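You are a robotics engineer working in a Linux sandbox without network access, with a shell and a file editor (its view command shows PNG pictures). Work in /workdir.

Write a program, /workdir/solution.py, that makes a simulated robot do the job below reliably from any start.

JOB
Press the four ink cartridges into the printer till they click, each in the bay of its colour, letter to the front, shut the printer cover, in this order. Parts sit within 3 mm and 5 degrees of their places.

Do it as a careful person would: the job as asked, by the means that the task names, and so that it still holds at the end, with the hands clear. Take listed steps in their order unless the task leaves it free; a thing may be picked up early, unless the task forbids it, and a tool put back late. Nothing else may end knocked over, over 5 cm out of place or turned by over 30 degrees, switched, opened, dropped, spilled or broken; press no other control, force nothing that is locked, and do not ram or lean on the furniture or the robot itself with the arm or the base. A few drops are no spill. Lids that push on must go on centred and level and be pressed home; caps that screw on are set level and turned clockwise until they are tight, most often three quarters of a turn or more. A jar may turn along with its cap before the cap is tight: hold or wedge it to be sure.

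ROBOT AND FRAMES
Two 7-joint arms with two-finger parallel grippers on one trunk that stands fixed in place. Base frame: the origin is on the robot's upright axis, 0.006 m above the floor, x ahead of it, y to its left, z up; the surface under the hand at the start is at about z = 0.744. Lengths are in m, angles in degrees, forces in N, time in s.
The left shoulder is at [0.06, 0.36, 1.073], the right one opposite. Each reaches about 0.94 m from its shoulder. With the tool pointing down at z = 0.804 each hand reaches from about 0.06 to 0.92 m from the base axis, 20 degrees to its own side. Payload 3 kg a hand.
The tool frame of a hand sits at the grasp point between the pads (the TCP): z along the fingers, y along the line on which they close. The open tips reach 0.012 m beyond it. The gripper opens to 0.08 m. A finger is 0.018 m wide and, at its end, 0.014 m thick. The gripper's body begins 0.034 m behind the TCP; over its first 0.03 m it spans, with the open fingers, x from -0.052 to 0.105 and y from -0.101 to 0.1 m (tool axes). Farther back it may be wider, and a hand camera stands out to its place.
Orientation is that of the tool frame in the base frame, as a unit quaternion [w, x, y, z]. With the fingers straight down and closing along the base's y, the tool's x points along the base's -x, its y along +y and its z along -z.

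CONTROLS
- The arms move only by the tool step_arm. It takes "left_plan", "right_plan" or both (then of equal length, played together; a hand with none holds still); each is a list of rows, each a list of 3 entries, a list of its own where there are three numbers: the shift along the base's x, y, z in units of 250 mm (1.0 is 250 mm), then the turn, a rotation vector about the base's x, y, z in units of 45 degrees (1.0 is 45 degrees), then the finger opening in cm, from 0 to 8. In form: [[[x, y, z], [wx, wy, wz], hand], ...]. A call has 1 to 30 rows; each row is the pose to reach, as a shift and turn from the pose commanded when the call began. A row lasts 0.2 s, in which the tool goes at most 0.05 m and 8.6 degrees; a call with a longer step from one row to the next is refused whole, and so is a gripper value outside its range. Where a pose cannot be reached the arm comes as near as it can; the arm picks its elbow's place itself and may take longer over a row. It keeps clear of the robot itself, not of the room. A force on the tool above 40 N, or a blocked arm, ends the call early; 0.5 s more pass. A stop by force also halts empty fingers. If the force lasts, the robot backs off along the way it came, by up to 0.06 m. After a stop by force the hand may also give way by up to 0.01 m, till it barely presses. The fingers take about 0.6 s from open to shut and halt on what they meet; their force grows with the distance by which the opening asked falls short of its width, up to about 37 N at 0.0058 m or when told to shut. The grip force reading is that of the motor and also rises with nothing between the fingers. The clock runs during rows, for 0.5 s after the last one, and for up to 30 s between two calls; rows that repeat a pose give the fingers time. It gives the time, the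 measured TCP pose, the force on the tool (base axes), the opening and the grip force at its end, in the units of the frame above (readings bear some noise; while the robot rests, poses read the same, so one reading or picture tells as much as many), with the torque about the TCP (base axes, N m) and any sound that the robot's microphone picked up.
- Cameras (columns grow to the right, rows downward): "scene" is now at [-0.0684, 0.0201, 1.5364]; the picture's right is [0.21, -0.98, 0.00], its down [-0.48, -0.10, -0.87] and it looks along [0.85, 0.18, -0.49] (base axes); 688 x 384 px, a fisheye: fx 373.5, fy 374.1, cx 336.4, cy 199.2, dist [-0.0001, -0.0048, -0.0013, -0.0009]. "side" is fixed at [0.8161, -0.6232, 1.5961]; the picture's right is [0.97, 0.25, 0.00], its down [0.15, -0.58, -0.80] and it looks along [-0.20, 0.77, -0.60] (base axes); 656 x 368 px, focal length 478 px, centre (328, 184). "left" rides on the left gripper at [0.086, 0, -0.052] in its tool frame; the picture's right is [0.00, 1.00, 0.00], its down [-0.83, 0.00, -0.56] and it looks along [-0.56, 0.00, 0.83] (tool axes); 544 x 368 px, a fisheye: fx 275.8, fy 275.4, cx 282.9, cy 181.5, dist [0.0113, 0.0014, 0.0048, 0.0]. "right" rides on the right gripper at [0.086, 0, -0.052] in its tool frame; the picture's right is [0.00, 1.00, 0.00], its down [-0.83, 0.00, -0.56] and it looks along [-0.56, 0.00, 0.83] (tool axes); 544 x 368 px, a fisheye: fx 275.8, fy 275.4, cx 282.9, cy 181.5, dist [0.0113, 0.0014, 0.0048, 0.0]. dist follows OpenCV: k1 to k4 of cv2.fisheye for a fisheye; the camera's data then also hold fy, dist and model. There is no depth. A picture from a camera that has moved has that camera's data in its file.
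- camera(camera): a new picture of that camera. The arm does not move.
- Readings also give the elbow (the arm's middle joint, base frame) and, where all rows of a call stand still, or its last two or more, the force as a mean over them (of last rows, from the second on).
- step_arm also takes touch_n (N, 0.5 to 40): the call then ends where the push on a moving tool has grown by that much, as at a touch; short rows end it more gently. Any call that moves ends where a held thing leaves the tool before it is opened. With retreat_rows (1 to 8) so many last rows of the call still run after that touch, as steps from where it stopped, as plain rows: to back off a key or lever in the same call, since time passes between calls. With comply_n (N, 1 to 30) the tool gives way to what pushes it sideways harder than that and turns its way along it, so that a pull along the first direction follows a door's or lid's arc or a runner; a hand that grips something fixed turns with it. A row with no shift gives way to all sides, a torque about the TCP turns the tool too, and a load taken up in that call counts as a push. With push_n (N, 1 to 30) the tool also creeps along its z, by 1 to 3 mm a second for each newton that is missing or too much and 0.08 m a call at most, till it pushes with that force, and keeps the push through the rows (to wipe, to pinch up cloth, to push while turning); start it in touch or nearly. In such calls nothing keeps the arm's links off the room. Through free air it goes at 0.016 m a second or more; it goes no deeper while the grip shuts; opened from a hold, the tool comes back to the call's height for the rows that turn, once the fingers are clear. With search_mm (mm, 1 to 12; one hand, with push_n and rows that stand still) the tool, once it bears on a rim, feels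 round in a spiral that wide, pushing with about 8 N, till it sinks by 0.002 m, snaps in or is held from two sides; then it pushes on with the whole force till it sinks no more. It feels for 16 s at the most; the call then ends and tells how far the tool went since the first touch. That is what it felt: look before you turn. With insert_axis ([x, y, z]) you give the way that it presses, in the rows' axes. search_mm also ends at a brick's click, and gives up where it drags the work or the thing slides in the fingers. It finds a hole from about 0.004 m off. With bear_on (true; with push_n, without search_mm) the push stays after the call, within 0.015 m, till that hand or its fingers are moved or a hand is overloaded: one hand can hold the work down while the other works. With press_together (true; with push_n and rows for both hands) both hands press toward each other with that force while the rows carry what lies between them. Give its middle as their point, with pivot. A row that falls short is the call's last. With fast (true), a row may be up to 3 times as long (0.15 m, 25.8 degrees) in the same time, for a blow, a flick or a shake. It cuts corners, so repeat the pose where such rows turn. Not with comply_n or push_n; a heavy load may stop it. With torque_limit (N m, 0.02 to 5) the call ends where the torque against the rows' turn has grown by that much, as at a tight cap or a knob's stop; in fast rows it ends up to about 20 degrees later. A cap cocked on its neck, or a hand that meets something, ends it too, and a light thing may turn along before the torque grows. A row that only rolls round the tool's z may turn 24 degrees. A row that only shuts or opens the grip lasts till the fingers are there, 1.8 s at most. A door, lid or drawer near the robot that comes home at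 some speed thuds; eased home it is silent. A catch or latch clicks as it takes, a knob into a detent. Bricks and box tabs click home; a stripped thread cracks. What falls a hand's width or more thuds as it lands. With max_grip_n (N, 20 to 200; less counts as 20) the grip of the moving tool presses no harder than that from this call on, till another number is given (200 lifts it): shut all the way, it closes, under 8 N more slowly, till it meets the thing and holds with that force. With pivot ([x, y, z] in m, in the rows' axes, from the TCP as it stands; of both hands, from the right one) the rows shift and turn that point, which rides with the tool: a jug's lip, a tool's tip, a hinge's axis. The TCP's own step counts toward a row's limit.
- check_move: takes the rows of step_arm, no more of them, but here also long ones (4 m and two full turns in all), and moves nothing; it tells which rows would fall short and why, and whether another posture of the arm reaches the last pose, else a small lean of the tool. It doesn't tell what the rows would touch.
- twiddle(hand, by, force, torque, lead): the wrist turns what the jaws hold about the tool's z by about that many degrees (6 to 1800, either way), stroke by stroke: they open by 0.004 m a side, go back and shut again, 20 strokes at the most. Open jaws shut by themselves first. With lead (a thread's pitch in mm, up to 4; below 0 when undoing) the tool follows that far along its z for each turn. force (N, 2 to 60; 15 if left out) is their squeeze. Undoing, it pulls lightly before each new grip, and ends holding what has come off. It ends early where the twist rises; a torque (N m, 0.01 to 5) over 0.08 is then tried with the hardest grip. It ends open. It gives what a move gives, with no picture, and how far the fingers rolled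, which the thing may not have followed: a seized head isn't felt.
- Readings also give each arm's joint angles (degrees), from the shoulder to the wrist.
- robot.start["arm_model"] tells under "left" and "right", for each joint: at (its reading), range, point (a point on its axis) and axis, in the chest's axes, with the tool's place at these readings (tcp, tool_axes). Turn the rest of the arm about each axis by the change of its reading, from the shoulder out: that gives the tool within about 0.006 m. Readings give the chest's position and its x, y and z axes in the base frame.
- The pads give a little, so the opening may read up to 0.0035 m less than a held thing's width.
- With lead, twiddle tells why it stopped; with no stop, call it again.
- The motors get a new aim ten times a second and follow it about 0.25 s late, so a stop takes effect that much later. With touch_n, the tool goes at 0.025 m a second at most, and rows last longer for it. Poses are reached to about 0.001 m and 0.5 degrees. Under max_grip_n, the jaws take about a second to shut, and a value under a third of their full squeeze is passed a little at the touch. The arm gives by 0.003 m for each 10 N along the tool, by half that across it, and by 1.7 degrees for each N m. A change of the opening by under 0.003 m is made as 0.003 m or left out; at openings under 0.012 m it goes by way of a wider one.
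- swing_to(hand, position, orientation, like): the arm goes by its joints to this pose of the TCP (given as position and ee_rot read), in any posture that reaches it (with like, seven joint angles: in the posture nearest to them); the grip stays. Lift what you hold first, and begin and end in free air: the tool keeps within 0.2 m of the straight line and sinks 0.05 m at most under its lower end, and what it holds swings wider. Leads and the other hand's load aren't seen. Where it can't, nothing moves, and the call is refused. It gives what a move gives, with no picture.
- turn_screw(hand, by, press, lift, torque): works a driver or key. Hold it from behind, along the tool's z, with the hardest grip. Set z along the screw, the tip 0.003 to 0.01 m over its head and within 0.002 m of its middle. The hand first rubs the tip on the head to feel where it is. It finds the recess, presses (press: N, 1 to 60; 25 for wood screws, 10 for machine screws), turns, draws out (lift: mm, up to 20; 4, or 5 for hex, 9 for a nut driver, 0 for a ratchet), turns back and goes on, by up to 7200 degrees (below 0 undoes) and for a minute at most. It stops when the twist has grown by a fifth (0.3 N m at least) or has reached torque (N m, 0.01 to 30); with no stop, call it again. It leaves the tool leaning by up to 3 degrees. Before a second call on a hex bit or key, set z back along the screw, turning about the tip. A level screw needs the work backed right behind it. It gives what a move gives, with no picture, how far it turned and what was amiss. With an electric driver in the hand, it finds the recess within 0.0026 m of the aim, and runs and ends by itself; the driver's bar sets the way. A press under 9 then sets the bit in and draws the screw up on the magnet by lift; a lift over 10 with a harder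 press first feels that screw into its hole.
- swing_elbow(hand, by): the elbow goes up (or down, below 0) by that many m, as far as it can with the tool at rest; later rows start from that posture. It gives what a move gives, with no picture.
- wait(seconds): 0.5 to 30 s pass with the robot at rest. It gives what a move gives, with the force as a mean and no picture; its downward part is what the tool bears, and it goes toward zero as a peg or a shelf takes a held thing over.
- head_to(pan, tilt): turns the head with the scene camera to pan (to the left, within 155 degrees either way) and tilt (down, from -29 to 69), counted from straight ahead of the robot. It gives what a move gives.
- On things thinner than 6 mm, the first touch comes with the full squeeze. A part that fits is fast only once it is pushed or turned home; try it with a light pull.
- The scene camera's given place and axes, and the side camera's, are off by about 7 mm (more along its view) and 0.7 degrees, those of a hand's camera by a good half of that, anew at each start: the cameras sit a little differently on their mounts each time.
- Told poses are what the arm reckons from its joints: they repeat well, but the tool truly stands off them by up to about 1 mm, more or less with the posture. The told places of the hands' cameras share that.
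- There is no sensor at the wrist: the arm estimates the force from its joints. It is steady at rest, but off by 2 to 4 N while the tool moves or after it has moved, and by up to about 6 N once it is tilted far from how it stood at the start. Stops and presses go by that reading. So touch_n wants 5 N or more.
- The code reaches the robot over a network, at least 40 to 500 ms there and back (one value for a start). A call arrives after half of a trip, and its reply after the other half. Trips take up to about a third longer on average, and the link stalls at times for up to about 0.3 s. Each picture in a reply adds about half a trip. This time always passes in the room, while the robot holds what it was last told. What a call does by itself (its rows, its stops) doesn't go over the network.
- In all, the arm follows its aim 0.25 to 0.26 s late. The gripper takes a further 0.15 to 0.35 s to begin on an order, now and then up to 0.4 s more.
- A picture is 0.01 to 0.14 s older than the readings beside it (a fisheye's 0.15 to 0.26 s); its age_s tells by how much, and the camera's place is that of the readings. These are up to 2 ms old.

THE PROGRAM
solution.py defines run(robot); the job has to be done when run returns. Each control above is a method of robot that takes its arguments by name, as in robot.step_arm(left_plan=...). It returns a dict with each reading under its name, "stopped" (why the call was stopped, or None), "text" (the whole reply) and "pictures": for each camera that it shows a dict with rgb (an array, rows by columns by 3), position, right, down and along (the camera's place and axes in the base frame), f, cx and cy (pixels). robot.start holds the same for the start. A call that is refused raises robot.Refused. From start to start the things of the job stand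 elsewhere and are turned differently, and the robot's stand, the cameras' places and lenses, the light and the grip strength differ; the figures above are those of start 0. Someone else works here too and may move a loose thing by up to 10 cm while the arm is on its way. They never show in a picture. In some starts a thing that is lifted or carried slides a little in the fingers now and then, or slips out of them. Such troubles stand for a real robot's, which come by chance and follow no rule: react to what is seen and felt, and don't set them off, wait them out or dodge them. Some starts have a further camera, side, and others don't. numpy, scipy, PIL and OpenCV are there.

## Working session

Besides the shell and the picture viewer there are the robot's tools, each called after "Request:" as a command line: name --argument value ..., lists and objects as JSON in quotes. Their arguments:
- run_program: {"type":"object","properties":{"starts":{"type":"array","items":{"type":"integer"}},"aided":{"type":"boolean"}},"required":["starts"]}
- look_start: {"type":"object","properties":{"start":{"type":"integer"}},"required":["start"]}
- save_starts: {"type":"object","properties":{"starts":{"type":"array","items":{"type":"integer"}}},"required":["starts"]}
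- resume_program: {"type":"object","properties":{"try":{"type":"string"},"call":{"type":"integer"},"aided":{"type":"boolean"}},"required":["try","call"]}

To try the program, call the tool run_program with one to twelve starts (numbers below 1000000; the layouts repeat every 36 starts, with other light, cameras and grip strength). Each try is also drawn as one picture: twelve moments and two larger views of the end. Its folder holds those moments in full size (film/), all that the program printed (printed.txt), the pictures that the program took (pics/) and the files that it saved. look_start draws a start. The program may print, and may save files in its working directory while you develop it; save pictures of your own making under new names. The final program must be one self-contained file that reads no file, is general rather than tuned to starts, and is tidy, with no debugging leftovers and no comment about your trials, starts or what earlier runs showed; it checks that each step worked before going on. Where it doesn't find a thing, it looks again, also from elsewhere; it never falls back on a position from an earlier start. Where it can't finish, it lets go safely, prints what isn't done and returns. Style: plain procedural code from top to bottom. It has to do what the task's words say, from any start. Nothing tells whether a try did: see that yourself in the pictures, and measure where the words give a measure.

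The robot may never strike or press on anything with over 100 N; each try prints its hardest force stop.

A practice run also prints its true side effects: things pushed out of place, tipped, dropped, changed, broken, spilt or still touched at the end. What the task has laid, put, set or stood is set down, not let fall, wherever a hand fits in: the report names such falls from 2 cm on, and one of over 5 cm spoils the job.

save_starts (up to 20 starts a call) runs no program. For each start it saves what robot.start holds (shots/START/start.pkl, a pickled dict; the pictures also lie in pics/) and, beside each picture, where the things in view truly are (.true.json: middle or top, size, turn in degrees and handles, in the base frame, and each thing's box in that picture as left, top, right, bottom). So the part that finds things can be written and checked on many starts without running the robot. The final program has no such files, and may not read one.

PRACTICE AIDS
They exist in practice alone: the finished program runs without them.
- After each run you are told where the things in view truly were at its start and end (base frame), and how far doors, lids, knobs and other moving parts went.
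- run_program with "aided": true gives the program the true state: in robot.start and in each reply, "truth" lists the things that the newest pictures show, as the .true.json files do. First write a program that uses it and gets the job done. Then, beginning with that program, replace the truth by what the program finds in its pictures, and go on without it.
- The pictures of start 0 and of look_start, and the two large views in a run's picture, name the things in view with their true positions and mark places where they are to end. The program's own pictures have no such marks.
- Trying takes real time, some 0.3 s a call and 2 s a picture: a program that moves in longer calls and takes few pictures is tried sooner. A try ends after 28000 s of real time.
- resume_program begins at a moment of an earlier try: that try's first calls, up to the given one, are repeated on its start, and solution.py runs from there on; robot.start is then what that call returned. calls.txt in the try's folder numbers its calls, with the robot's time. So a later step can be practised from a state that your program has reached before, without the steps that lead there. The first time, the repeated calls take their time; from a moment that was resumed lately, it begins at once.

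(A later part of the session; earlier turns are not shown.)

Request:
run_program --starts '[0,1,2,3,4,5,6,7,8,9,10,11]' --aided true

```text
start 0: the program ran to its end; ended at 61 s after 46 calls; force stops 0; side effects: none; picture: runs/007_start0/film.png
truly, at the start (base frame, m): ink cartridge middle [0.61, 0.169, 0.777], turned 110.0 degrees; ink cartridge middle [0.635, 0.102, 0.777], turned 110.0 degrees; ink cartridge middle [0.625, 0.137, 0.777], turned -70.0 degrees; ink cartridge middle [0.6, 0.204, 0.777], turned -70.0 degrees; printer cover middle [0.853, -0.111, 0.956], turned to 112.1 degrees (shut 0.0, open 125.0)
truly, at the end (base frame, m): ink cartridge middle [0.61, 0.169, 0.777], turned 110.0 degrees; ink cartridge middle [0.635, 0.102, 0.777], turned 110.0 degrees; ink cartridge middle [0.625, 0.137, 0.777], turned -70.0 degrees; ink cartridge middle [0.6, 0.204, 0.777], turned -70.0 degrees; printer cover middle [0.853, -0.111, 0.956], turned to 112.1 degrees (shut 0.0, open 125.0); cartridge holder middle [0.617, 0.153, 0.753], turned -70.0 degrees; green plug middle [0.638, 0.32, 0.749], turned -176.0 degrees; red plug middle [0.716, 0.319, 0.749], turned -176.0 degrees; inkjet printer middle [0.796, -0.116, 0.811], turned -86.0 degrees; yellow plug middle [0.595, 0.403, 0.75], turned -176.0 degrees; blue plug middle [0.672, 0.394, 0.75], turned -176.0 degrees
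truly, parts that move: printer cover turns from 0 (shut) to 125 (open) degrees: 112.1 at the start, 112.1 to 112.1 on the way, 112.1 at the end; end desk cable flap turns from 0 (shut) to 95 (open) degrees: -0 at the start, -0 to -0 on the way, -0 at the end
left None [-16. -42.   0. 145.  -0.  77. -16.] [-1.8, -42.5, -10.9, 144.7, -7.4, 77.4, -8.4]
right None [10. 16.  0. 86.  2. 89. 10.] [5.5, 16.2, 5.1, 86.2, 0.7, 89.4, 10.4]
right None [16. 23. -0. 86. -0. 72. 12.] [10.3, 22.9, 7.1, 85.7, -2.8, 71.6, 13.4]
right None [16. 33. -0. 84. -0. 63. 11.] [10.6, 33.7, 6.4, 83.4, -3.8, 63.1, 13.2]
right None [16. 38. -0. 87. -0. 55. 11.] [10.8, 38.7, 5.9, 86.6, -4.4, 54.8, 13.5]
right None [  3.  24.   4. 101.  28.  58. -13.] [-8.4, 24.7, 17.0, 101.2, 21.8, 55.8, -10.0]
right None [ 30.  33.  -4.  84. -22.  74.  30.] [23.7, 33.4, 3.7, 83.8, -26.4, 74.6, 32.4]
right None [15. 43.  1. 69.  4. 93. 10.] [8.6, 42.8, 9.8, 69.0, -1.5, 93.0, 12.6]
right None [ 17.  20.  -0. 105.  -0.  55. -68.] [-3.4, 21.9, 22.5, 104.2, -9.8, 56.0, -61.5]
right None [ 17.  20.  -0. 105.  -0.  55.  82.] [15.4, 20.3, 1.6, 104.6, -0.7, 55.2, 82.9]
right None [ 22.  15.   1. 108.   9.  86.  15.] [10.4, 15.0, 13.2, 108.7, 6.1, 85.1, 17.0]
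right None [-16. -42.   0. 145.  -0.  77. -16.] [-7.3, -41.7, -6.5, 144.6, -4.5, 76.9, -11.2]
left None [ 10.   4.   0. 121.   2.  77.   4.] [8.9, 4.3, 1.1, 121.1, 1.5, 76.5, 4.0]
left None [ 25.  16.   1. 106.  11.  78.  27.] [18.3, 16.1, 8.7, 105.7, 9.1, 77.7, 28.1]
left None [14. 34.  1. 77.  4. 84. 18.] [11.9, 33.7, 3.4, 77.0, 3.1, 83.7, 18.8]
left None [ 24.  26.  -0. 109.  -0.  45.  -0.] [16.6, 26.0, 8.1, 109.0, -5.0, 45.4, 3.3]
left None [ 24.  26.  -0. 109.  -0.  45. -60.] [7.3, 27.0, 18.1, 108.8, -11.6, 46.0, -52.6]
left None [ 26.  10.  -0. 116.  -0.  54. -58.] [5.6, 11.0, 21.5, 115.8, -5.2, 54.0, -54.3]

start 1: the program ran to its end; ended at 59 s after 46 calls; force stops 0; side effects: none; picture: runs/007_start1/film.png
truly, at the start (base frame, m): ink cartridge middle [0.565, 0.132, 0.778], turned 80.0 degrees; ink cartridge middle [0.553, 0.061, 0.778], turned 80.0 degrees; ink cartridge middle [0.562, 0.096, 0.778], turned -100.0 degrees; ink cartridge middle [0.574, 0.167, 0.778], turned -100.0 degrees; printer cover middle [0.736, -0.222, 0.955], turned to 116.8 degrees (shut 0.0, open 125.0)
truly, at the end (base frame, m): ink cartridge middle [0.565, 0.132, 0.778], turned 80.0 degrees; ink cartridge middle [0.553, 0.061, 0.778], turned 80.0 degrees; ink cartridge middle [0.562, 0.096, 0.778], turned -100.0 degrees; ink cartridge middle [0.574, 0.167, 0.778], turned -100.0 degrees; printer cover middle [0.736, -0.222, 0.955], turned to 116.8 degrees (shut 0.0, open 125.0); cartridge holder middle [0.563, 0.114, 0.754], turned -100.0 degrees; green plug middle [0.583, 0.238, 0.75], turned 176.0 degrees; red plug middle [0.659, 0.225, 0.75], turned 176.0 degrees; yellow plug middle [0.552, 0.326, 0.751], turned 176.0 degrees; blue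 plug middle [0.627, 0.305, 0.751], turned 176.0 degrees; inkjet printer middle [0.673, -0.217, 0.813], turned -94.0 degrees
truly, parts that move: printer cover turns from 0 (shut) to 125 (open) degrees: 116.8 at the start, 116.8 to 116.8 on the way, 116.8 at the end; end desk cable flap turns from 0 (shut) to 95 (open) degrees: -0 at the start, -0 to -0 on the way, -0 at the end
left None [-16. -42.   0. 145.  -0.  77. -16.] [-3.8, -42.3, -9.4, 144.7, -6.3, 77.3, -9.5]
right None [10. 16.  0. 86.  2. 89. 10.] [7.3, 16.2, 3.0, 86.2, 1.4, 89.3, 10.2]
right None [ 11.  -4.  -0. 121.   0.  63.  15.] [7.7, -3.8, 3.0, 121.0, 0.4, 62.8, 14.8]
right None [ 10.   8.  -0. 121.   0.  50.  14.] [7.3, 8.4, 2.7, 121.2, -0.3, 50.6, 14.3]
right None [ 10.  15.  -0. 124.  -0.  40.  14.] [7.4, 15.5, 2.6, 124.0, -0.8, 40.6, 14.6]
right None [ -1.   0.   0. 133.  33.  50. -19.] [-4.5, 0.1, 3.9, 133.3, 33.7, 50.2, -19.4]
right None [ 24.  10.  -1. 119. -24.  66.  40.] [10.2, 10.1, 13.3, 118.4, -26.6, 66.5, 41.8]
right None [  9.  15.   0. 113.   6.  77.  11.] [-1.3, 14.9, 11.4, 112.9, 3.2, 76.7, 13.0]
right None [ 12.  -3.  -0. 136.   0.  47. -64.] [-3.1, -3.2, 15.1, 135.9, 1.0, 47.2, -64.8]
right None [ 12.  -3.  -0. 136.   0.  47.  86.] [-6.2, -3.3, 18.2, 135.9, 1.5, 47.3, 85.1]
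right None [ 20.  -8.  -0. 138.  12.  79.  19.] [2.6, -8.6, 17.1, 137.5, 14.1, 79.3, 16.6]
right None [-16. -42.  -0. 145.   0.  77. -16.] [-11.7, -41.8, -3.2, 144.8, -2.2, 76.9, -13.6]
left None [ 20.  -3.  -0. 129.   2.  75.   5.] [10.7, -2.8, 9.0, 129.4, 2.6, 75.2, 4.2]
left None [ 36.  10.   1. 114.  12.  75.  28.] [20.1, 9.8, 17.6, 114.6, 9.5, 74.6, 29.9]
left None [24. 25.  1. 90.  5. 79. 19.] [14.9, 25.8, 11.2, 89.7, 0.6, 79.1, 21.4]
left None [ 31.  18.   0. 121.   0.  41.  -0.] [16.6, 18.3, 14.8, 121.5, -7.3, 40.9, 4.8]
left None [ 31.  18.   0. 121.   0.  41. -60.] [7.9, 19.3, 23.7, 121.3, -11.7, 41.4, -52.1]
left None [ 34.   2.   0. 126.  -0.  52. -57.] [6.6, 2.3, 27.6, 126.3, -1.5, 51.5, -56.1]

start 2: the program ran to its end; ended at 59 s after 46 calls; force stops 0; side effects: none; picture: runs/007_start2/film.png
truly, at the start (base frame, m): ink cartridge middle [0.635, 0.031, 0.789], turned 115.0 degrees; ink cartridge middle [0.666, -0.034, 0.789], turned 115.0 degrees; ink cartridge middle [0.653, -0.001, 0.789], turned -65.0 degrees; ink cartridge middle [0.623, 0.065, 0.789], turned -65.0 degrees; printer cover middle [0.825, -0.249, 0.969], turned to 110.5 degrees (shut 0.0, open 125.0)
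truly, at the end (base frame, m): ink cartridge middle [0.635, 0.031, 0.789], turned 115.0 degrees; ink cartridge middle [0.666, -0.034, 0.789], turned 115.0 degrees; ink cartridge middle [0.653, -0.001, 0.789], turned -65.0 degrees; ink cartridge middle [0.623, 0.065, 0.789], turned -65.0 degrees; printer cover middle [0.825, -0.249, 0.969], turned to 110.5 degrees (shut 0.0, open 125.0); cartridge holder middle [0.644, 0.015, 0.765], turned -65.0 degrees; green plug middle [0.598, 0.176, 0.761], turned -174.0 degrees; red plug middle [0.676, 0.177, 0.761], turned -174.0 degrees; inkjet printer middle [0.77, -0.255, 0.824], turned -84.0 degrees; blue plug middle [0.63, 0.251, 0.762], turned -174.0 degrees; yellow plug middle [0.552, 0.257, 0.762], turned -174.0 degrees
truly, parts that move: printer cover turns from 0 (shut) to 125 (open) degrees: 110.5 at the start, 110.5 to 110.5 on the way, 110.5 at the end; end desk cable flap turns from 0 (shut) to 95 (open) degrees: -0 at the start, -0 to -0 on the way, -0 at the end
left None [-16. -42.   0. 145.   0.  77. -16.] [1.2, -43.0, -13.2, 144.6, -9.0, 77.7, -6.6]
right None [10. 16.  0. 86.  2. 89. 10.] [7.7, 16.2, 2.4, 86.1, 1.3, 89.4, 10.1]
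right None [ 4. 13. -0. 98. -0. 69. -2.] [3.6, 13.1, 0.6, 97.6, 0.0, 69.4, -2.3]
right None [ 4. 24.  0. 97.  0. 59. -2.] [3.7, 23.9, 0.6, 96.8, -0.1, 59.5, -2.0]
right None [  4.  29.   0. 100.   0.  51.  -2.] [3.7, 29.3, 0.6, 100.1, -0.2, 50.7, -2.0]
right None [-10.  20.   3. 103.  26.  65. -26.] [-12.8, 20.2, 6.9, 103.2, 24.4, 64.4, -24.8]
right None [ 18.  19.  -3. 106. -27.  62.  23.] [14.0, 18.8, 1.2, 105.3, -28.4, 63.2, 23.6]
right None [ 5. 32. -0. 85. -1. 88. -2.] [1.5, 31.5, 3.7, 85.1, -2.4, 88.5, -0.7]
right None [  4.  11.  -0. 115.  -0.  53. -82.] [-9.4, 11.8, 14.1, 115.2, -3.5, 53.5, -80.1]
right None [  4.  11.  -0. 115.  -0.  53.  68.] [3.3, 11.4, 0.7, 115.3, 0.1, 53.4, 67.7]
right None [  9.   4.   0. 121.   1.  85.   2.] [2.8, 3.6, 6.4, 121.3, 1.2, 85.0, 2.2]
right None [-16. -42.   0. 145.  -0.  77. -16.] [-7.0, -41.9, -6.9, 144.7, -4.8, 77.1, -11.2]
left None [ 25.   5.   0. 118.   8.  77.  19.] [17.5, 5.1, 8.4, 118.3, 7.5, 77.4, 19.3]
left None [37. 24.  2. 92. 15. 80. 40.] [27.2, 24.5, 13.7, 92.3, 10.2, 79.3, 43.6]
left None [25. 37.  1. 70.  7. 86. 31.] [20.3, 37.4, 7.9, 69.6, 3.7, 86.0, 33.1]
left None [33. 40.  0. 82.  0. 57. -0.] [24.2, 41.2, 11.7, 81.8, -9.1, 58.3, 4.7]
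left None [ 33.  40.   0.  82.   0.  57. -60.] [16.6, 42.5, 21.8, 82.0, -17.4, 58.8, -51.1]
left None [ 35.  26.   0.  90.   0.  64. -58.] [14.8, 28.2, 25.2, 90.4, -13.2, 64.3, -50.0]

start 3: the program ran to its end; ended at 61 s after 46 calls; force stops 0; side effects: none; picture: runs/007_start3/film.png
truly, at the start (base frame, m): ink cartridge middle [0.59, 0.114, 0.783], turned 113.0 degrees; ink cartridge middle [0.619, 0.048, 0.783], turned 113.0 degrees; ink cartridge middle [0.607, 0.082, 0.783], turned -67.0 degrees; ink cartridge middle [0.578, 0.148, 0.783], turned -67.0 degrees; printer cover middle [0.788, -0.216, 0.964], turned to 107.5 degrees (shut 0.0, open 125.0)
truly, at the end (base frame, m): ink cartridge middle [0.59, 0.114, 0.783], turned 113.0 degrees; ink cartridge middle [0.619, 0.048, 0.783], turned 113.0 degrees; ink cartridge middle [0.607, 0.082, 0.783], turned -67.0 degrees; ink cartridge middle [0.578, 0.148, 0.783], turned -67.0 degrees; printer cover middle [0.788, -0.216, 0.964], turned to 107.5 degrees (shut 0.0, open 125.0); cartridge holder middle [0.599, 0.098, 0.759], turned -67.0 degrees; green plug middle [0.67, 0.249, 0.755], turned 173.0 degrees; red plug middle [0.746, 0.232, 0.755], turned 173.0 degrees; inkjet printer middle [0.737, -0.21, 0.817], turned -97.0 degrees; yellow plug middle [0.644, 0.338, 0.756], turned 173.0 degrees; blue plug middle [0.717, 0.314, 0.756], turned 173.0 degrees
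truly, parts that move: printer cover turns from 0 (shut) to 125 (open) degrees: 107.5 at the start, 107.5 to 107.5 on the way, 107.5 at the end; end desk cable flap turns from 0 (shut) to 95 (open) degrees: 6 at the start, 6 to 6 on the way, 6 at the end
left None [-16. -42.  -0. 145.   0.  77. -16.] [3.1, -43.1, -14.7, 144.4, -10.0, 78.0, -5.7]
right None [10. 16.  0. 86.  2. 89. 10.] [6.6, 16.5, 3.8, 85.8, 1.1, 89.7, 10.0]
right None [ 11.   7.   0. 107.   0.  66.  18.] [7.7, 7.0, 3.4, 107.0, -0.7, 66.0, 18.3]
right None [ 10.  18.   0. 107.   0.  55.  17.] [7.3, 17.9, 2.9, 106.9, -1.4, 55.1, 17.7]
right None [ 10.  24.   0. 110.   0.  46.  17.] [7.4, 24.1, 2.6, 109.9, -1.9, 46.0, 18.0]
right None [ -1.   8.   2. 122.  32.  51. -14.] [-8.3, 8.6, 9.3, 122.3, 31.1, 50.1, -12.9]
right None [ 24.  20.  -3. 103. -22.  71.  39.] [15.1, 20.6, 7.6, 102.3, -25.5, 72.1, 40.7]
right None [ 8. 25.  1. 97.  6. 82. 14.] [0.6, 24.8, 9.9, 97.5, 3.3, 81.7, 16.0]
right None [ 12.   7.   0. 123.   0.  50. -61.] [-5.5, 6.9, 17.9, 123.0, -2.7, 50.5, -59.5]
right None [ 12.   7.   0. 123.   0.  50.  89.] [3.6, 6.6, 8.7, 123.2, -1.5, 50.2, 90.3]
right None [ 19.   2.   0. 125.  13.  81.  21.] [4.7, 2.3, 14.6, 124.6, 12.5, 80.7, 21.2]
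right None [-16. -42.   0. 145.  -0.  77. -16.] [-9.5, -41.8, -5.0, 144.6, -3.1, 77.1, -12.7]
left None [ 16.  10.  -0. 113.  -0.  79.  -1.] [17.1, 9.7, -1.5, 112.9, -0.4, 79.7, -1.4]
left None [ 31.  19.   1. 101.   9.  81.  22.] [26.4, 18.5, 5.9, 100.9, 7.6, 80.5, 22.7]
left None [21. 41.  1. 63.  3. 90. 14.] [20.0, 41.3, 1.8, 63.3, 2.6, 89.9, 14.2]
left None [ 29.  27.   0. 106.   0.  47.  -0.] [26.4, 26.7, 2.9, 106.4, -2.1, 46.9, 1.4]
left None [ 29.  27.   0. 106.   0.  47. -60.] [16.9, 27.3, 13.3, 106.3, -8.3, 47.4, -54.7]
left None [ 32.  12.   0. 113.   0.  56. -58.] [16.2, 12.4, 16.1, 112.5, -4.2, 55.7, -54.8]

start 4: the program ran to its end; ended at 62 s after 46 calls; force stops 0; side effects: none; picture: runs/007_start4/film.png
truly, at the start (base frame, m): ink cartridge middle [0.666, 0.109, 0.79], turned 85.0 degrees; ink cartridge middle [0.659, 0.037, 0.79], turned 85.0 degrees; ink cartridge middle [0.665, 0.073, 0.79], turned -95.0 degrees; ink cartridge middle [0.672, 0.144, 0.79], turned -95.0 degrees; printer cover middle [0.724, -0.235, 0.968], turned to 114.0 degrees (shut 0.0, open 125.0); inkjet printer middle [0.664, -0.227, 0.825], turned -97.0 degrees
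truly, at the end (base frame, m): ink cartridge middle [0.666, 0.109, 0.79], turned 85.0 degrees; ink cartridge middle [0.659, 0.037, 0.79], turned 85.0 degrees; ink cartridge middle [0.665, 0.073, 0.79], turned -95.0 degrees; ink cartridge middle [0.672, 0.144, 0.79], turned -95.0 degrees; printer cover middle [0.724, -0.235, 0.968], turned to 114.0 degrees (shut 0.0, open 125.0); cartridge holder middle [0.666, 0.091, 0.766], turned -95.0 degrees; red plug middle [0.673, 0.214, 0.762], turned 173.0 degrees; green plug middle [0.597, 0.231, 0.762], turned 173.0 degrees; inkjet printer middle [0.664, -0.227, 0.825], turned -97.0 degrees; blue plug middle [0.645, 0.296, 0.763], turned 173.0 degrees; yellow plug middle [0.571, 0.321, 0.763], turned 173.0 degrees
truly, parts that move: printer cover turns from 0 (shut) to 125 (open) degrees: 114 at the start, 114 to 114 on the way, 114 at the end; end desk cable flap turns from 0 (shut) to 95 (open) degrees: 8.7 at the start, 8.7 to 8.7 on the way, 8.7 at the end
left None [-16. -42.   0. 145.  -0.  77. -16.] [9.6, -44.6, -19.6, 144.4, -13.9, 78.9, -2.0]
right None [10. 16.  0. 86.  2. 89. 10.] [5.6, 16.4, 5.0, 86.0, 0.6, 89.6, 10.4]
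right None [ 10.  -6.  -0. 122.  -0.  64.  17.] [5.6, -6.3, 4.8, 122.2, 0.4, 64.0, 17.0]
right None [  9.   5.  -0. 123.  -0.  51.  16.] [5.1, 5.6, 4.4, 123.2, -0.7, 51.4, 16.7]
right None [  9.  12.  -0. 126.   0.  41.  16.] [5.3, 12.5, 4.2, 126.4, -1.6, 41.2, 17.3]
right None [ -1.  -3.  -1. 136.  33.  50. -17.] [-4.4, -3.7, 3.2, 136.3, 33.9, 49.9, -17.2]
right None [ 24.   8.  -1. 119. -23.  68.  41.] [7.1, 8.2, 16.4, 119.1, -25.8, 68.4, 43.8]
right None [  8.  12.   0. 115.   7.  77.  13.] [-3.9, 12.2, 13.2, 115.3, 4.3, 76.8, 14.7]
right None [ 12.  -6.  -0. 137.  -0.  48. -61.] [-3.5, -6.1, 15.4, 137.4, 2.0, 48.7, -62.7]
right None [ 12.  -6.  -0. 137.  -0.  48.  89.] [-10.6, -6.6, 22.3, 137.6, 3.4, 48.4, 86.3]
right None [ 21. -11.  -1. 138.  13.  80.  22.] [0.6, -11.1, 19.2, 138.3, 16.3, 80.4, 18.7]
right None [-16. -42.   0. 145.  -0.  77. -16.] [-13.3, -41.8, -1.8, 144.8, -1.2, 76.8, -14.6]
left None [ 20.  -1.  -0. 126.   1.  77.   2.] [25.7, -1.1, -6.0, 125.7, 1.1, 77.5, 2.3]
left None [ 36.  10.   1. 112.  11.  77.  26.] [33.9, 9.6, 3.3, 112.4, 10.7, 77.4, 26.3]
left None [24. 27.  1. 86.  4. 82. 17.] [28.7, 27.0, -4.8, 85.7, 6.5, 81.8, 15.4]
left None [28. 33.  0. 96.  0. 52. -0.] [29.7, 32.5, -1.6, 95.6, 1.2, 51.8, -0.9]
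left None [ 28.  33.   0.  96.   0.  52. -60.] [20.6, 32.9, 9.1, 95.4, -6.4, 52.2, -56.2]
left None [ 30.  18.   0. 103.   0.  59. -58.] [20.4, 18.3, 11.2, 102.8, -4.3, 59.3, -54.9]

start 5: the program ran to its end; ended at 68 s after 52 calls; force stops 0; side effects: none; picture: runs/007_start5/film.png
truly, at the start (base frame, m): ink cartridge middle [0.589, -0.066, 0.791], turned 98.0 degrees; ink cartridge middle [0.599, -0.137, 0.791], turned 98.0 degrees; ink cartridge middle [0.597, -0.101, 0.791], turned -82.0 degrees; ink cartridge middle [0.575, 0.022, 0.766], turned 162.0 degrees; printer cover middle [0.775, -0.345, 0.973], turned to 106.1 degrees (shut 0.0, open 125.0)
truly, at the end (base frame, m): ink cartridge middle [0.589, -0.066, 0.791], turned 98.0 degrees; ink cartridge middle [0.599, -0.137, 0.791], turned 98.0 degrees; ink cartridge middle [0.597, -0.101, 0.791], turned -82.0 degrees; ink cartridge middle [0.575, 0.022, 0.766], turned 162.0 degrees; printer cover middle [0.775, -0.345, 0.973], turned to 106.1 degrees (shut 0.0, open 125.0); green plug middle [0.555, 0.081, 0.763], turned -174.0 degrees; cartridge holder middle [0.593, -0.083, 0.767], turned -82.0 degrees; red plug middle [0.633, 0.082, 0.763], turned -174.0 degrees; yellow plug middle [0.509, 0.162, 0.765], turned -174.0 degrees; blue plug middle [0.587, 0.156, 0.765], turned -174.0 degrees
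truly, parts that move: printer cover turns from 0 (shut) to 125 (open) degrees: 106.1 at the start, 106.1 to 106.1 on the way, 106.1 at the end; end desk cable flap turns from 0 (shut) to 95 (open) degrees: 17.7 at the start, 17.7 to 17.7 on the way, 17.7 at the end
left None [-16. -42.  -0. 145.   0.  77. -16.] [11.0, -45.0, -20.7, 144.3, -14.5, 79.1, -1.2]
right None [10. 16.  0. 86.  2. 89. 10.] [9.3, 16.2, 0.8, 86.2, 1.7, 89.4, 10.0]
right None [ -5.   5.   0. 108.   0.  67. -11.] [0.1, 5.1, -5.1, 108.2, 0.6, 66.6, -11.7]
right None [ -4.  16.   0. 108.   0.  56. -11.] [0.0, 15.9, -4.6, 108.5, 1.7, 55.5, -11.8]
right None [ -4.  22.   0. 112.   0.  46. -11.] [-0.4, 21.9, -4.2, 111.8, 2.4, 46.2, -12.4]
right None [-19.  16.   2. 108.  24.  68. -34.] [-15.2, 16.1, -1.5, 108.0, 25.4, 68.3, -34.9]
right None [  8.   8.  -2. 120. -31.  55.  18.] [6.5, 8.2, -0.4, 120.6, -31.1, 55.0, 18.9]
right None [-3. 23. -0. 98. -4. 83. -9.] [-3.2, 22.8, -0.7, 98.6, -4.0, 83.3, -9.0]
right None [ -6.   4.   0. 125.   0.  51. -92.] [-11.7, 4.2, 6.0, 124.7, -0.6, 51.2, -91.7]
right None [ -6.   4.   0. 125.   0.  51.  58.] [-6.1, 4.1, 0.3, 124.8, 0.0, 50.9, 57.8]
right None [ -1.  -5.   0. 131.  -4.  83.  -6.] [-3.3, -5.2, 2.0, 131.6, -3.7, 83.1, -6.4]
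right None [-16. -42.   0. 145.   0.  77. -16.] [-8.4, -41.8, -5.8, 144.7, -3.9, 77.1, -12.0]
left None [ 36.   6.   0. 116.  12.  76.  28.] [32.2, 6.5, 4.6, 116.4, 11.5, 76.1, 28.6]
left None [45. 30.  3. 83. 17. 81. 49.] [42.2, 30.2, 6.2, 83.1, 14.9, 80.5, 50.2]
left None [33. 39.  2. 66.  9. 86. 39.] [33.1, 39.3, 1.3, 66.1, 8.9, 86.3, 38.8]
left None [43. 42. -0. 79. -0. 59. -0.] [37.7, 42.3, 6.8, 78.9, -5.3, 59.1, 2.5]
left None [ 43.  42.  -0.  79.  -0.  59. -60.] [30.1, 43.5, 17.2, 78.6, -13.8, 59.9, -53.0]
left None [ 33.  22.   0. 112.   0.  46.  -0.] [28.0, 22.1, 5.6, 112.5, -3.1, 45.3, 2.4]
left None [ 33.  22.   0. 112.   0.  46. -60.] [18.8, 23.1, 15.3, 111.9, -8.2, 46.2, -54.9]
left None [ 36.   8.   0. 117.   0.  55. -57.] [18.3, 8.0, 18.2, 116.9, -3.0, 55.5, -55.3]

start 6: the program ran to its end; ended at 69 s after 46 calls; force stops 0; side effects: none; picture: runs/007_start6/film.png
truly, at the start (base frame, m): ink cartridge middle [0.547, 0.121, 0.782], turned 61.0 degrees; ink cartridge middle [0.512, 0.059, 0.782], turned 61.0 degrees; ink cartridge middle [0.532, 0.089, 0.782], turned -119.0 degrees; ink cartridge middle [0.568, 0.151, 0.782], turned -119.0 degrees; printer cover middle [0.749, -0.189, 0.962], turned to 110.4 degrees (shut 0.0, open 125.0)
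truly, at the end (base frame, m): ink cartridge middle [0.547, 0.121, 0.782], turned 61.0 degrees; ink cartridge middle [0.512, 0.059, 0.782], turned 61.0 degrees; ink cartridge middle [0.532, 0.089, 0.782], turned -119.0 degrees; ink cartridge middle [0.568, 0.151, 0.782], turned -119.0 degrees; printer cover middle [0.749, -0.189, 0.962], turned to 110.4 degrees (shut 0.0, open 125.0); cartridge holder middle [0.54, 0.105, 0.758], turned -119.0 degrees; green plug middle [0.66, 0.283, 0.754], turned 169.0 degrees; inkjet printer middle [0.695, -0.179, 0.816], turned -101.0 degrees; red plug middle [0.734, 0.261, 0.754], turned 169.0 degrees; yellow plug middle [0.64, 0.374, 0.755], turned 169.0 degrees
truly, parts that move: printer cover turns from 0 (shut) to 125 (open) degrees: 110.4 at the start, 110.4 to 110.4 on the way, 110.4 at the end; end desk cable flap turns from 0 (shut) to 95 (open) degrees: 13.5 at the start, 13.5 to 13.5 on the way, 13.5 at the end
left None [-16. -42.   0. 145.  -0.  77. -16.] [-2.7, -42.4, -10.1, 144.7, -6.9, 77.3, -8.6]
right None [10. 16.  0. 86.  2. 89. 10.] [6.0, 16.3, 4.4, 86.1, 1.0, 89.6, 10.1]
right None [ 15.   1.   0. 115.  -0.  64.  26.] [9.5, 0.9, 5.9, 114.9, -0.1, 64.2, 26.7]
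right None [ 14.  12.  -0. 116.  -0.  52.  25.] [8.9, 12.1, 5.2, 115.6, -1.2, 52.4, 25.9]
right None [ 14.  19.  -0. 118.  -0.  43.  25.] [9.2, 18.8, 4.8, 118.4, -2.2, 42.8, 26.5]
right None [  6.   1.   0. 133.  35.  44.  -8.] [-3.3, 0.6, 9.4, 133.4, 35.6, 43.8, -8.6]
right None [ 28.  18.  -2. 106. -20.  73.  46.] [14.4, 18.3, 13.2, 105.9, -24.3, 74.2, 48.9]
right None [ 12.  18.   1. 107.  10.  78.  20.] [0.1, 18.8, 14.2, 107.4, 6.1, 77.2, 22.9]
right None [ 17.   2.   0. 130.  -0.  49. -52.] [-2.8, 1.7, 20.2, 129.7, -0.9, 48.7, -51.3]
right None [ 17.   2.   0. 130.  -0.  49.  98.] [0.6, 1.5, 16.8, 129.9, -0.4, 48.5, 98.9]
right None [ 26.  -1.  -0. 129.  18.  77.  29.] [5.2, -1.3, 20.3, 129.4, 18.1, 77.4, 28.5]
right None [-16. -42.   0. 145.  -0.  77. -16.] [-10.7, -41.9, -4.0, 144.9, -2.7, 76.9, -13.1]
left None [ 12.   6.  -0. 118.  -3.  78.  -8.] [9.8, 6.1, 2.4, 117.9, -3.6, 77.5, -7.5]
left None [ 29.  12.   0. 111.   7.  79.  16.] [19.6, 11.9, 10.6, 110.5, 5.1, 78.8, 17.4]
left None [19. 34.  0. 76.  2. 85.  8.] [15.3, 33.8, 6.0, 76.0, -0.9, 85.0, 10.1]
left None [ 34.  13.   0. 129.   0.  39.  -0.] [20.6, 13.2, 13.1, 128.2, -4.7, 39.1, 3.1]
left None [ 34.  13.   0. 128.   0.  39. -60.] [13.4, 13.7, 20.3, 128.1, -7.8, 39.4, -54.5]
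left None [ 37.  -3.   0. 132.  -0.  51. -57.] [13.6, -3.3, 23.1, 132.1, 1.4, 51.1, -57.8]

start 7: the program ran to its end; ended at 69 s after 49 calls; force stops 0; side effects: none; picture: runs/007_start7/film.png
truly, at the start (base frame, m): ink cartridge middle [0.675, 0.064, 0.787], turned 82.0 degrees; ink cartridge middle [0.665, -0.008, 0.787], turned 82.0 degrees; ink cartridge middle [0.673, 0.028, 0.787], turned -98.0 degrees; ink cartridge middle [0.772, 0.018, 0.762], turned 17.0 degrees; printer cover middle [0.81, -0.262, 0.966], turned to 112.8 degrees (shut 0.0, open 125.0)
truly, at the end (base frame, m): ink cartridge middle [0.675, 0.064, 0.787], turned 82.0 degrees; ink cartridge middle [0.665, -0.008, 0.787], turned 82.0 degrees; ink cartridge middle [0.673, 0.028, 0.787], turned -98.0 degrees; ink cartridge middle [0.772, 0.018, 0.762], turned 17.0 degrees; printer cover middle [0.81, -0.262, 0.966], turned to 112.8 degrees (shut 0.0, open 125.0); cartridge holder middle [0.674, 0.046, 0.763], turned -98.0 degrees; red plug middle [0.783, 0.189, 0.759], turned 170.0 degrees; green plug middle [0.709, 0.209, 0.759], turned 170.0 degrees; blue plug middle [0.759, 0.272, 0.76], turned 170.0 degrees; inkjet printer middle [0.753, -0.252, 0.822], turned -100.0 degrees; yellow plug middle [0.687, 0.3, 0.76], turned 170.0 degrees
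truly, parts that move: printer cover turns from 0 (shut) to 125 (open) degrees: 112.8 at the start, 112.8 to 112.8 on the way, 112.8 at the end; end desk cable flap turns from 0 (shut) to 95 (open) degrees: -0 at the start, -0 to -0 on the way, -0 at the end
left None [-16. -42.   0. 145.  -0.  77. -16.] [2.6, -43.1, -14.3, 144.6, -9.8, 77.8, -6.0]
right None [10. 16.  0. 86.  2. 89. 10.] [5.0, 15.9, 5.5, 86.5, 0.8, 89.2, 10.5]
right None [  7.   8.   0. 105.   0.  67.  17.] [3.9, 8.2, 3.4, 104.7, -0.4, 67.0, 17.2]
right None [  6.  19.   0. 105.   0.  56.  16.] [3.6, 19.1, 2.8, 104.6, -0.9, 56.3, 16.6]
right None [  6.  25.   0. 108.   0.  47.  16.] [3.8, 24.9, 2.6, 107.8, -1.3, 47.3, 16.8]
right None [ -5.   9.   2. 120.  32.  52. -14.] [-12.0, 9.6, 9.2, 120.3, 30.9, 51.1, -13.3]
right None [ 21.  21.  -3. 101. -22.  71.  37.] [12.3, 21.4, 6.7, 100.8, -25.7, 72.4, 39.7]
right None [ 5. 26.  1. 95.  6. 84. 13.] [-2.3, 26.3, 9.2, 94.5, 3.2, 83.6, 15.2]
right None [  8.   7.   0. 121.   0.  51. -62.] [-8.7, 7.9, 17.4, 121.0, -3.1, 51.6, -59.9]
right None [  8.   7.   0. 121.   0.  51.  88.] [1.3, 7.6, 7.2, 121.1, -1.4, 51.4, 89.1]
right None [ 15.   3.   0. 123.  12.  82.  20.] [2.1, 3.1, 13.5, 123.0, 11.7, 81.5, 20.8]
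right None [-16. -42.  -0. 145.   0.  77. -16.] [-10.8, -41.5, -3.9, 144.7, -2.4, 77.0, -13.2]
left None [ 18.  17.  -0. 102.  -1.  83.  -2.] [17.4, 16.8, 0.5, 102.2, -0.9, 83.0, -1.7]
left None [32. 26.  1. 89.  8. 86. 21.] [27.5, 26.3, 6.5, 88.6, 5.8, 85.6, 22.8]
unreachable left [0.73440239 0.05556421 1.02035813] [[ 22.73363689  61.86654505   1.67981347  26.76532568   2.18397753
  104.91304821  14.29443683]]
left None [31. 38. -0. 87. -0. 55. -0.] [28.2, 37.9, 3.9, 86.9, -3.0, 55.5, 1.5]
left None [ 31.  38.  -0.  87.  -0.  55. -60.] [19.5, 38.4, 14.6, 87.5, -11.0, 55.3, -54.0]
left None [26. 49. -0. 68. -0. 63. -0.] [24.2, 48.7, 2.2, 68.2, -1.9, 62.9, 0.8]
left None [ 26.  49.  -0.  68.  -0.  63. -60.] [17.6, 49.4, 12.3, 67.8, -10.6, 63.9, -55.2]
left None [ 27.  33.  -0.  80.  -0.  67. -58.] [16.6, 33.7, 14.3, 79.8, -8.7, 67.6, -53.5]

start 8: the program ran to its end; ended at 57 s after 43 calls; force stops 0; side effects: none; picture: runs/007_start8/film.png
truly, at the start (base frame, m): ink cartridge middle [0.775, 0.127, 0.793], turned 88.0 degrees; ink cartridge middle [0.772, 0.055, 0.793], turned 88.0 degrees; ink cartridge middle [0.776, 0.091, 0.793], turned -92.0 degrees; ink cartridge middle [0.779, 0.163, 0.793], turned -92.0 degrees; printer cover middle [0.84, -0.19, 0.97], turned to 115.4 degrees (shut 0.0, open 125.0)
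truly, at the end (base frame, m): ink cartridge middle [0.775, 0.127, 0.793], turned 88.0 degrees; ink cartridge middle [0.772, 0.055, 0.793], turned 88.0 degrees; ink cartridge middle [0.776, 0.091, 0.793], turned -92.0 degrees; ink cartridge middle [0.779, 0.163, 0.793], turned -92.0 degrees; printer cover middle [0.84, -0.19, 0.97], turned to 115.4 degrees (shut 0.0, open 125.0); cartridge holder middle [0.775, 0.109, 0.769], turned -92.0 degrees; inkjet printer middle [0.779, -0.181, 0.827], turned -99.0 degrees; red plug middle [0.8, 0.26, 0.765], turned 171.0 degrees; green plug middle [0.725, 0.279, 0.765], turned 171.0 degrees; blue plug middle [0.774, 0.343, 0.766], turned 171.0 degrees; yellow plug middle [0.702, 0.369, 0.766], turned 171.0 degrees
truly, parts that move: printer cover turns from 0 (shut) to 125 (open) degrees: 115.4 at the start, 115.4 to 115.4 on the way, 115.4 at the end; end desk cable flap turns from 0 (shut) to 95 (open) degrees: 18.5 at the start, 18.5 to 18.5 on the way, 18.5 at the end
left None [-16. -42.  -0. 145.   0.  77. -16.] [-3.3, -42.4, -9.8, 144.8, -6.6, 77.2, -9.1]
right None [10. 16.  0. 86.  2. 89. 10.] [7.7, 16.2, 2.5, 86.2, 1.4, 89.4, 9.9]
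right None [13. 15. -0. 95. -0. 70. 22.] [10.7, 15.1, 2.5, 94.4, -0.8, 70.6, 22.1]
right None [12. 25. -0. 94. -0. 60. 20.] [10.1, 25.2, 2.0, 94.4, -1.1, 60.4, 21.0]
right None [12. 30. -0. 98. -0. 52. 20.] [10.2, 30.5, 1.9, 97.7, -1.4, 51.7, 21.2]
right None [  1.  14.   3. 114.  31.  51.  -7.] [-6.4, 13.7, 10.6, 114.4, 29.0, 50.3, -6.3]
right None [ 26.  30.  -3.  87. -20.  78.  38.] [20.7, 29.5, 3.4, 87.0, -23.2, 78.5, 40.3]
right None [10. 33.  1. 83.  8. 88. 18.] [4.6, 32.8, 8.3, 83.2, 4.1, 87.5, 20.0]
right None [ 14.  13.  -0. 112.  -0.  55. -57.] [-2.9, 14.1, 18.2, 112.0, -5.2, 54.8, -53.9]
right None [ 14.  13.  -0. 112.  -0.  55.  93.] [11.8, 13.3, 2.7, 112.1, -1.0, 54.5, 93.8]
right None [ 20.  10.   1. 113.  14.  84.  25.] [8.7, 10.1, 12.7, 113.2, 12.7, 83.5, 26.0]
right None [-16. -42.   0. 145.  -0.  77. -16.] [-5.7, -42.1, -8.0, 144.7, -5.2, 77.1, -10.4]
left None [ 12.  17.  -0. 101.  -3.  84.  -6.] [9.1, 16.8, 2.7, 101.5, -3.4, 83.6, -5.6]
left None [26. 23.  1. 92.  7. 86. 17.] [19.4, 23.4, 8.9, 92.2, 3.8, 85.5, 18.6]
unreachable left [0.7552585  0.12556664 1.02635813] [[ 17.60104649  61.27630013   0.92581602  26.76974366   1.72587286
  106.19864392   9.81939234]]
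left None [23. 52.  0. 61.  0. 67. -0.] [19.2, 52.6, 6.7, 60.6, -5.7, 67.0, 2.5]
left None [ 23.  53.   0.  60.   0.  67. -60.] [13.9, 53.4, 15.9, 60.5, -13.9, 67.7, -54.3]
left None [ 25.  36.   0.  74.   0.  70. -58.] [11.9, 36.9, 18.1, 74.5, -11.6, 70.3, -52.5]

start 9: the program ran to its end; ended at 80 s after 52 calls; force stops 0; side effects: none; picture: runs/007_start9/film.png
truly, at the start (base frame, m): ink cartridge middle [0.55, 0.064, 0.767], turned -99.0 degrees; ink cartridge middle [0.647, -0.02, 0.792], turned 96.0 degrees; ink cartridge middle [0.646, 0.016, 0.792], turned -84.0 degrees; ink cartridge middle [0.638, 0.088, 0.792], turned -84.0 degrees; printer cover middle [0.811, -0.222, 0.974], turned to 106.6 degrees (shut 0.0, open 125.0)
truly, at the end (base frame, m): ink cartridge middle [0.55, 0.064, 0.767], turned -99.0 degrees; ink cartridge middle [0.647, -0.02, 0.792], turned 96.0 degrees; ink cartridge middle [0.646, 0.016, 0.792], turned -84.0 degrees; ink cartridge middle [0.638, 0.088, 0.792], turned -84.0 degrees; printer cover middle [0.811, -0.222, 0.974], turned to 106.6 degrees (shut 0.0, open 125.0); cartridge holder middle [0.642, 0.034, 0.768], turned -84.0 degrees; green plug middle [0.566, 0.19, 0.764], turned -170.0 degrees; red plug middle [0.643, 0.196, 0.764], turned -170.0 degrees; yellow plug middle [0.515, 0.269, 0.765], turned -170.0 degrees; blue plug middle [0.592, 0.266, 0.765], turned -170.0 degrees; inkjet printer middle [0.761, -0.23, 0.826], turned -80.0 degrees
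truly, parts that move: printer cover turns from 0 (shut) to 125 (open) degrees: 106.6 at the start, 106.6 to 106.6 on the way, 106.6 at the end; end desk cable flap turns from 0 (shut) to 95 (open) degrees: 16.3 at the start, 16.3 to 16.3 on the way, 16.3 at the end
left None [-16. -42.  -0. 145.   0.  77. -16.] [3.1, -43.4, -14.8, 144.7, -10.2, 77.8, -5.7]
right None [10. 16.  0. 86.  2. 89. 10.] [5.3, 16.3, 5.4, 86.1, 0.5, 89.5, 10.5]
right None [ 6. 12. -0. 98. -0. 69. -4.] [2.0, 12.4, 4.4, 98.3, -0.7, 69.4, -3.0]
right None [ 6. 23. -0. 98. -0. 59. -4.] [2.5, 23.2, 4.2, 97.6, -1.7, 59.3, -2.2]
right None [  6.  28.  -0. 101.  -0.  50.  -4.] [2.7, 28.6, 3.9, 101.0, -2.1, 50.6, -2.0]
right None [ -8.  20.   3. 103.  25.  66. -27.] [-14.0, 20.3, 10.2, 103.1, 22.9, 65.2, -25.2]
right None [ 20.  17.  -3. 107. -27.  62.  22.] [12.4, 17.4, 5.0, 107.2, -29.7, 62.6, 23.2]
right None [ 7. 31. -0. 86. -1. 88. -3.] [1.0, 30.7, 6.8, 86.5, -4.3, 88.0, -1.1]
right None [  6.  11.  -0. 116.  -0.  53. -84.] [-10.6, 11.1, 17.1, 116.1, -4.3, 53.2, -80.9]
right None [  6.  11.  -0. 116.  -0.  53.  66.] [2.0, 10.8, 3.9, 116.0, -1.1, 53.3, 67.0]
right None [ 11.   3.   0. 122.   1.  85.   1.] [1.8, 2.6, 9.2, 122.3, 0.0, 85.0, 1.4]
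right None [-16. -42.   0. 145.  -0.  77. -16.] [-10.1, -41.8, -4.5, 144.8, -3.1, 76.9, -13.0]
left None [ 26.  -1.   0. 125.  10.  76.  22.] [20.3, -0.5, 5.8, 125.0, 9.8, 75.7, 21.7]
left None [37. 19.  2. 99. 16. 77. 43.] [28.5, 19.9, 11.9, 99.0, 13.1, 76.5, 45.4]
left None [24. 29.  1. 82.  8. 81. 33.] [20.7, 29.6, 5.8, 81.7, 6.0, 81.0, 33.9]
left None [33. 36. -0. 90. -0. 54.  0.] [24.6, 36.2, 10.3, 89.7, -7.5, 54.9, 4.2]
left None [ 33.  36.  -0.  90.  -0.  54. -60.] [16.0, 37.5, 20.7, 89.9, -15.1, 55.2, -51.6]
left None [ 31.  16.  -0. 122.  -0.  42.   0.] [18.7, 16.3, 12.6, 122.0, -5.1, 42.2, 3.7]
left None [ 31.  16.  -0. 122.  -0.  42. -60.] [10.8, 17.0, 20.7, 121.7, -9.0, 42.7, -54.0]
left None [ 34.   0.  -0. 126.  -0.  53. -57.] [10.3, 0.5, 23.7, 126.2, -0.4, 53.4, -56.9]

start 10: the program ran to its end; ended at 61 s after 46 calls; force stops 0; side effects: none; picture: runs/007_start10/film.png
truly, at the start (base frame, m): ink cartridge middle [0.801, 0.141, 0.78], turned 48.0 degrees; ink cartridge middle [0.753, 0.087, 0.78], turned 48.0 degrees; ink cartridge middle [0.779, 0.112, 0.78], turned -132.0 degrees; ink cartridge middle [0.827, 0.166, 0.78], turned -132.0 degrees; printer cover middle [0.835, -0.169, 0.955], turned to 120.0 degrees (shut 0.0, open 125.0)
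truly, at the end (base frame, m): ink cartridge middle [0.801, 0.141, 0.78], turned 48.0 degrees; ink cartridge middle [0.753, 0.087, 0.78], turned 48.0 degrees; ink cartridge middle [0.779, 0.112, 0.78], turned -132.0 degrees; ink cartridge middle [0.827, 0.166, 0.78], turned -132.0 degrees; printer cover middle [0.835, -0.169, 0.955], turned to 120.0 degrees (shut 0.0, open 125.0); cartridge holder middle [0.79, 0.126, 0.756], turned -132.0 degrees; inkjet printer middle [0.769, -0.158, 0.815], turned -99.0 degrees; red plug middle [0.793, 0.283, 0.752], turned 171.0 degrees; green plug middle [0.718, 0.303, 0.752], turned 171.0 degrees; blue plug middle [0.768, 0.366, 0.753], turned 171.0 degrees; yellow plug middle [0.696, 0.393, 0.753], turned 171.0 degrees
truly, parts that move: printer cover turns from 0 (shut) to 125 (open) degrees: 120 at the start, 120 to 120 on the way, 120 at the end; end desk cable flap turns from 0 (shut) to 95 (open) degrees: -0 at the start, -0 to -0 on the way, -0 at the end
left None [-16. -42.  -0. 145.   0.  77. -16.] [-2.6, -42.5, -10.4, 144.9, -7.0, 77.1, -8.8]
right None [10. 16.  0. 86.  2. 89. 10.] [7.3, 16.1, 2.9, 86.3, 1.3, 89.3, 9.9]
right None [15. 15.  0. 97.  0. 68. 24.] [11.8, 14.8, 3.8, 96.7, -0.9, 68.8, 25.0]
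right None [14. 25.  0. 96.  0. 58. 23.] [11.3, 25.1, 3.1, 96.6, -1.6, 58.4, 24.1]
right None [14. 31.  0. 99.  0. 50. 23.] [11.4, 30.7, 2.9, 99.4, -2.0, 49.8, 24.3]
right None [  3.  13.   3. 117.  32.  48.  -6.] [-5.6, 13.3, 12.7, 117.2, 29.4, 46.6, -4.2]
right None [ 28.  31.  -3.  87. -19.  78.  41.] [21.8, 30.4, 4.6, 87.1, -23.0, 78.5, 43.3]
right None [12. 32.  1. 86.  9. 85. 20.] [5.4, 32.5, 9.8, 85.8, 4.6, 85.1, 22.8]
right None [ 17.  14.   0. 113.   0.  53. -54.] [-2.0, 14.5, 19.8, 113.5, -6.0, 52.9, -50.1]
right None [ 17.  14.   0. 113.   0.  53.  96.] [13.2, 13.7, 3.7, 113.6, -0.9, 52.7, 96.8]
right None [ 23.  11.   1. 114.  16.  81.  27.] [9.9, 11.0, 14.6, 114.1, 13.5, 80.7, 28.8]
right None [-16. -42.  -0. 145.   0.  77. -16.] [-7.0, -41.9, -6.8, 144.7, -4.6, 77.1, -11.1]
left None [ 10.  16.  -0. 105.  -4.  81.  -9.] [9.0, 15.9, 0.5, 104.6, -3.9, 81.4, -8.1]
left None [25. 20.  1. 98.  6. 83. 14.] [19.2, 20.7, 7.2, 97.7, 3.4, 83.0, 16.1]
left None [16. 51.  0. 48.  2. 97.  7.] [14.7, 51.2, 3.5, 46.6, -0.4, 97.4, 8.1]
left None [22. 46.  0. 74. -0. 60. -0.] [17.8, 45.7, 5.2, 74.6, -4.3, 60.0, 2.3]
left None [ 22.  46.   0.  74.  -0.  60. -60.] [10.6, 46.7, 15.5, 74.4, -12.9, 60.6, -53.8]
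left None [ 23.  30.   0.  86.   0.  64. -58.] [8.9, 30.9, 17.9, 85.9, -10.1, 64.7, -52.7]

start 11: the program ran to its end; ended at 60 s after 46 calls; force stops 0; side effects: none; picture: runs/007_start11/film.png
truly, at the start (base frame, m): ink cartridge middle [0.685, 0.25, 0.78], turned 59.0 degrees; ink cartridge middle [0.648, 0.188, 0.78], turned 59.0 degrees; ink cartridge middle [0.669, 0.217, 0.78], turned -121.0 degrees; ink cartridge middle [0.706, 0.279, 0.78], turned -121.0 degrees; printer cover middle [0.793, -0.054, 0.954], turned to 120.0 degrees (shut 0.0, open 125.0)
truly, at the end (base frame, m): ink cartridge middle [0.685, 0.25, 0.78], turned 59.0 degrees; ink cartridge middle [0.648, 0.188, 0.78], turned 59.0 degrees; ink cartridge middle [0.669, 0.217, 0.78], turned -121.0 degrees; ink cartridge middle [0.706, 0.279, 0.78], turned -121.0 degrees; printer cover middle [0.793, -0.054, 0.954], turned to 120.0 degrees (shut 0.0, open 125.0); cartridge holder middle [0.677, 0.233, 0.756], turned -121.0 degrees; green plug middle [0.608, 0.395, 0.752], turned 179.0 degrees; red plug middle [0.685, 0.387, 0.752], turned 179.0 degrees; inkjet printer middle [0.726, -0.053, 0.814], turned -91.0 degrees; blue plug middle [0.648, 0.466, 0.753], turned 179.0 degrees; yellow plug middle [0.572, 0.481, 0.753], turned 179.0 degrees
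truly, parts that move: printer cover turns from 0 (shut) to 125 (open) degrees: 120 at the start, 120 to 120 on the way, 120 at the end; end desk cable flap turns from 0 (shut) to 95 (open) degrees: -0 at the start, -0 to -0 on the way, -0 at the end
left None [-16. -42.   0. 145.   0.  77. -16.] [-5.7, -42.1, -7.9, 144.8, -5.3, 77.0, -10.5]
right None [10. 16.  0. 86.  2. 89. 10.] [13.7, 16.3, -4.6, 86.2, 3.4, 89.5, 8.6]
right None [24. 14.  0. 98.  0. 68. 25.] [23.4, 14.2, 0.9, 97.6, -0.5, 68.5, 25.1]
right None [23. 24. -0. 98. -0. 58. 23.] [22.3, 24.6, 0.7, 97.2, -0.4, 58.4, 23.7]
right None [ 23.  30.  -0. 101.  -0.  49.  23.] [22.3, 30.2, 0.7, 100.2, -0.6, 49.8, 23.8]
right None [ 12.  12.   3. 118.  33.  47.  -6.] [5.5, 12.5, 10.3, 118.4, 31.0, 46.2, -5.5]
right None [ 37.  30.  -3.  88. -19.  77.  41.] [32.1, 30.1, 2.9, 87.7, -22.2, 78.4, 43.2]
right None [21. 31.  1. 87.  9. 85. 20.] [15.5, 31.6, 8.2, 87.3, 5.4, 84.3, 22.2]
right None [ 26.  13.  -0. 114.  -0.  52. -54.] [8.5, 13.8, 18.1, 114.4, -5.5, 52.6, -50.1]
right None [ 26.  13.  -0. 114.  -0.  52.  96.] [22.8, 13.1, 3.2, 114.6, -1.1, 52.2, 97.2]
right None [ 32.  10.   1. 115.  16.  81.  27.] [19.3, 10.7, 14.1, 114.8, 13.9, 80.5, 28.6]
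right None [-16. -42.  -0. 145.   0.  77. -16.] [0.6, -43.0, -12.8, 144.8, -8.6, 77.5, -6.9]
left None [  2.  -3.   0. 129.  -3.  75.  -7.] [1.7, -2.5, -0.1, 129.2, -3.5, 75.3, -7.5]
left None [ 21.   3.   0. 123.   8.  75.  17.] [11.4, 3.2, 9.8, 122.4, 7.1, 75.4, 17.9]
left None [10. 22.  0. 94.  2. 78.  9.] [6.0, 22.7, 4.5, 93.8, 0.7, 78.5, 9.7]
left None [ 16.  23.   0. 113.   0.  44.   0.] [9.5, 23.0, 7.2, 113.2, -4.2, 44.0, 2.9]
left None [ 16.  23.   0. 113.   0.  44. -60.] [0.5, 23.8, 16.7, 113.2, -9.8, 44.4, -53.3]
left None [ 18.   7.   0. 120.   0.  53. -59.] [-1.2, 7.4, 19.4, 119.8, -3.2, 53.3, -56.1]
```

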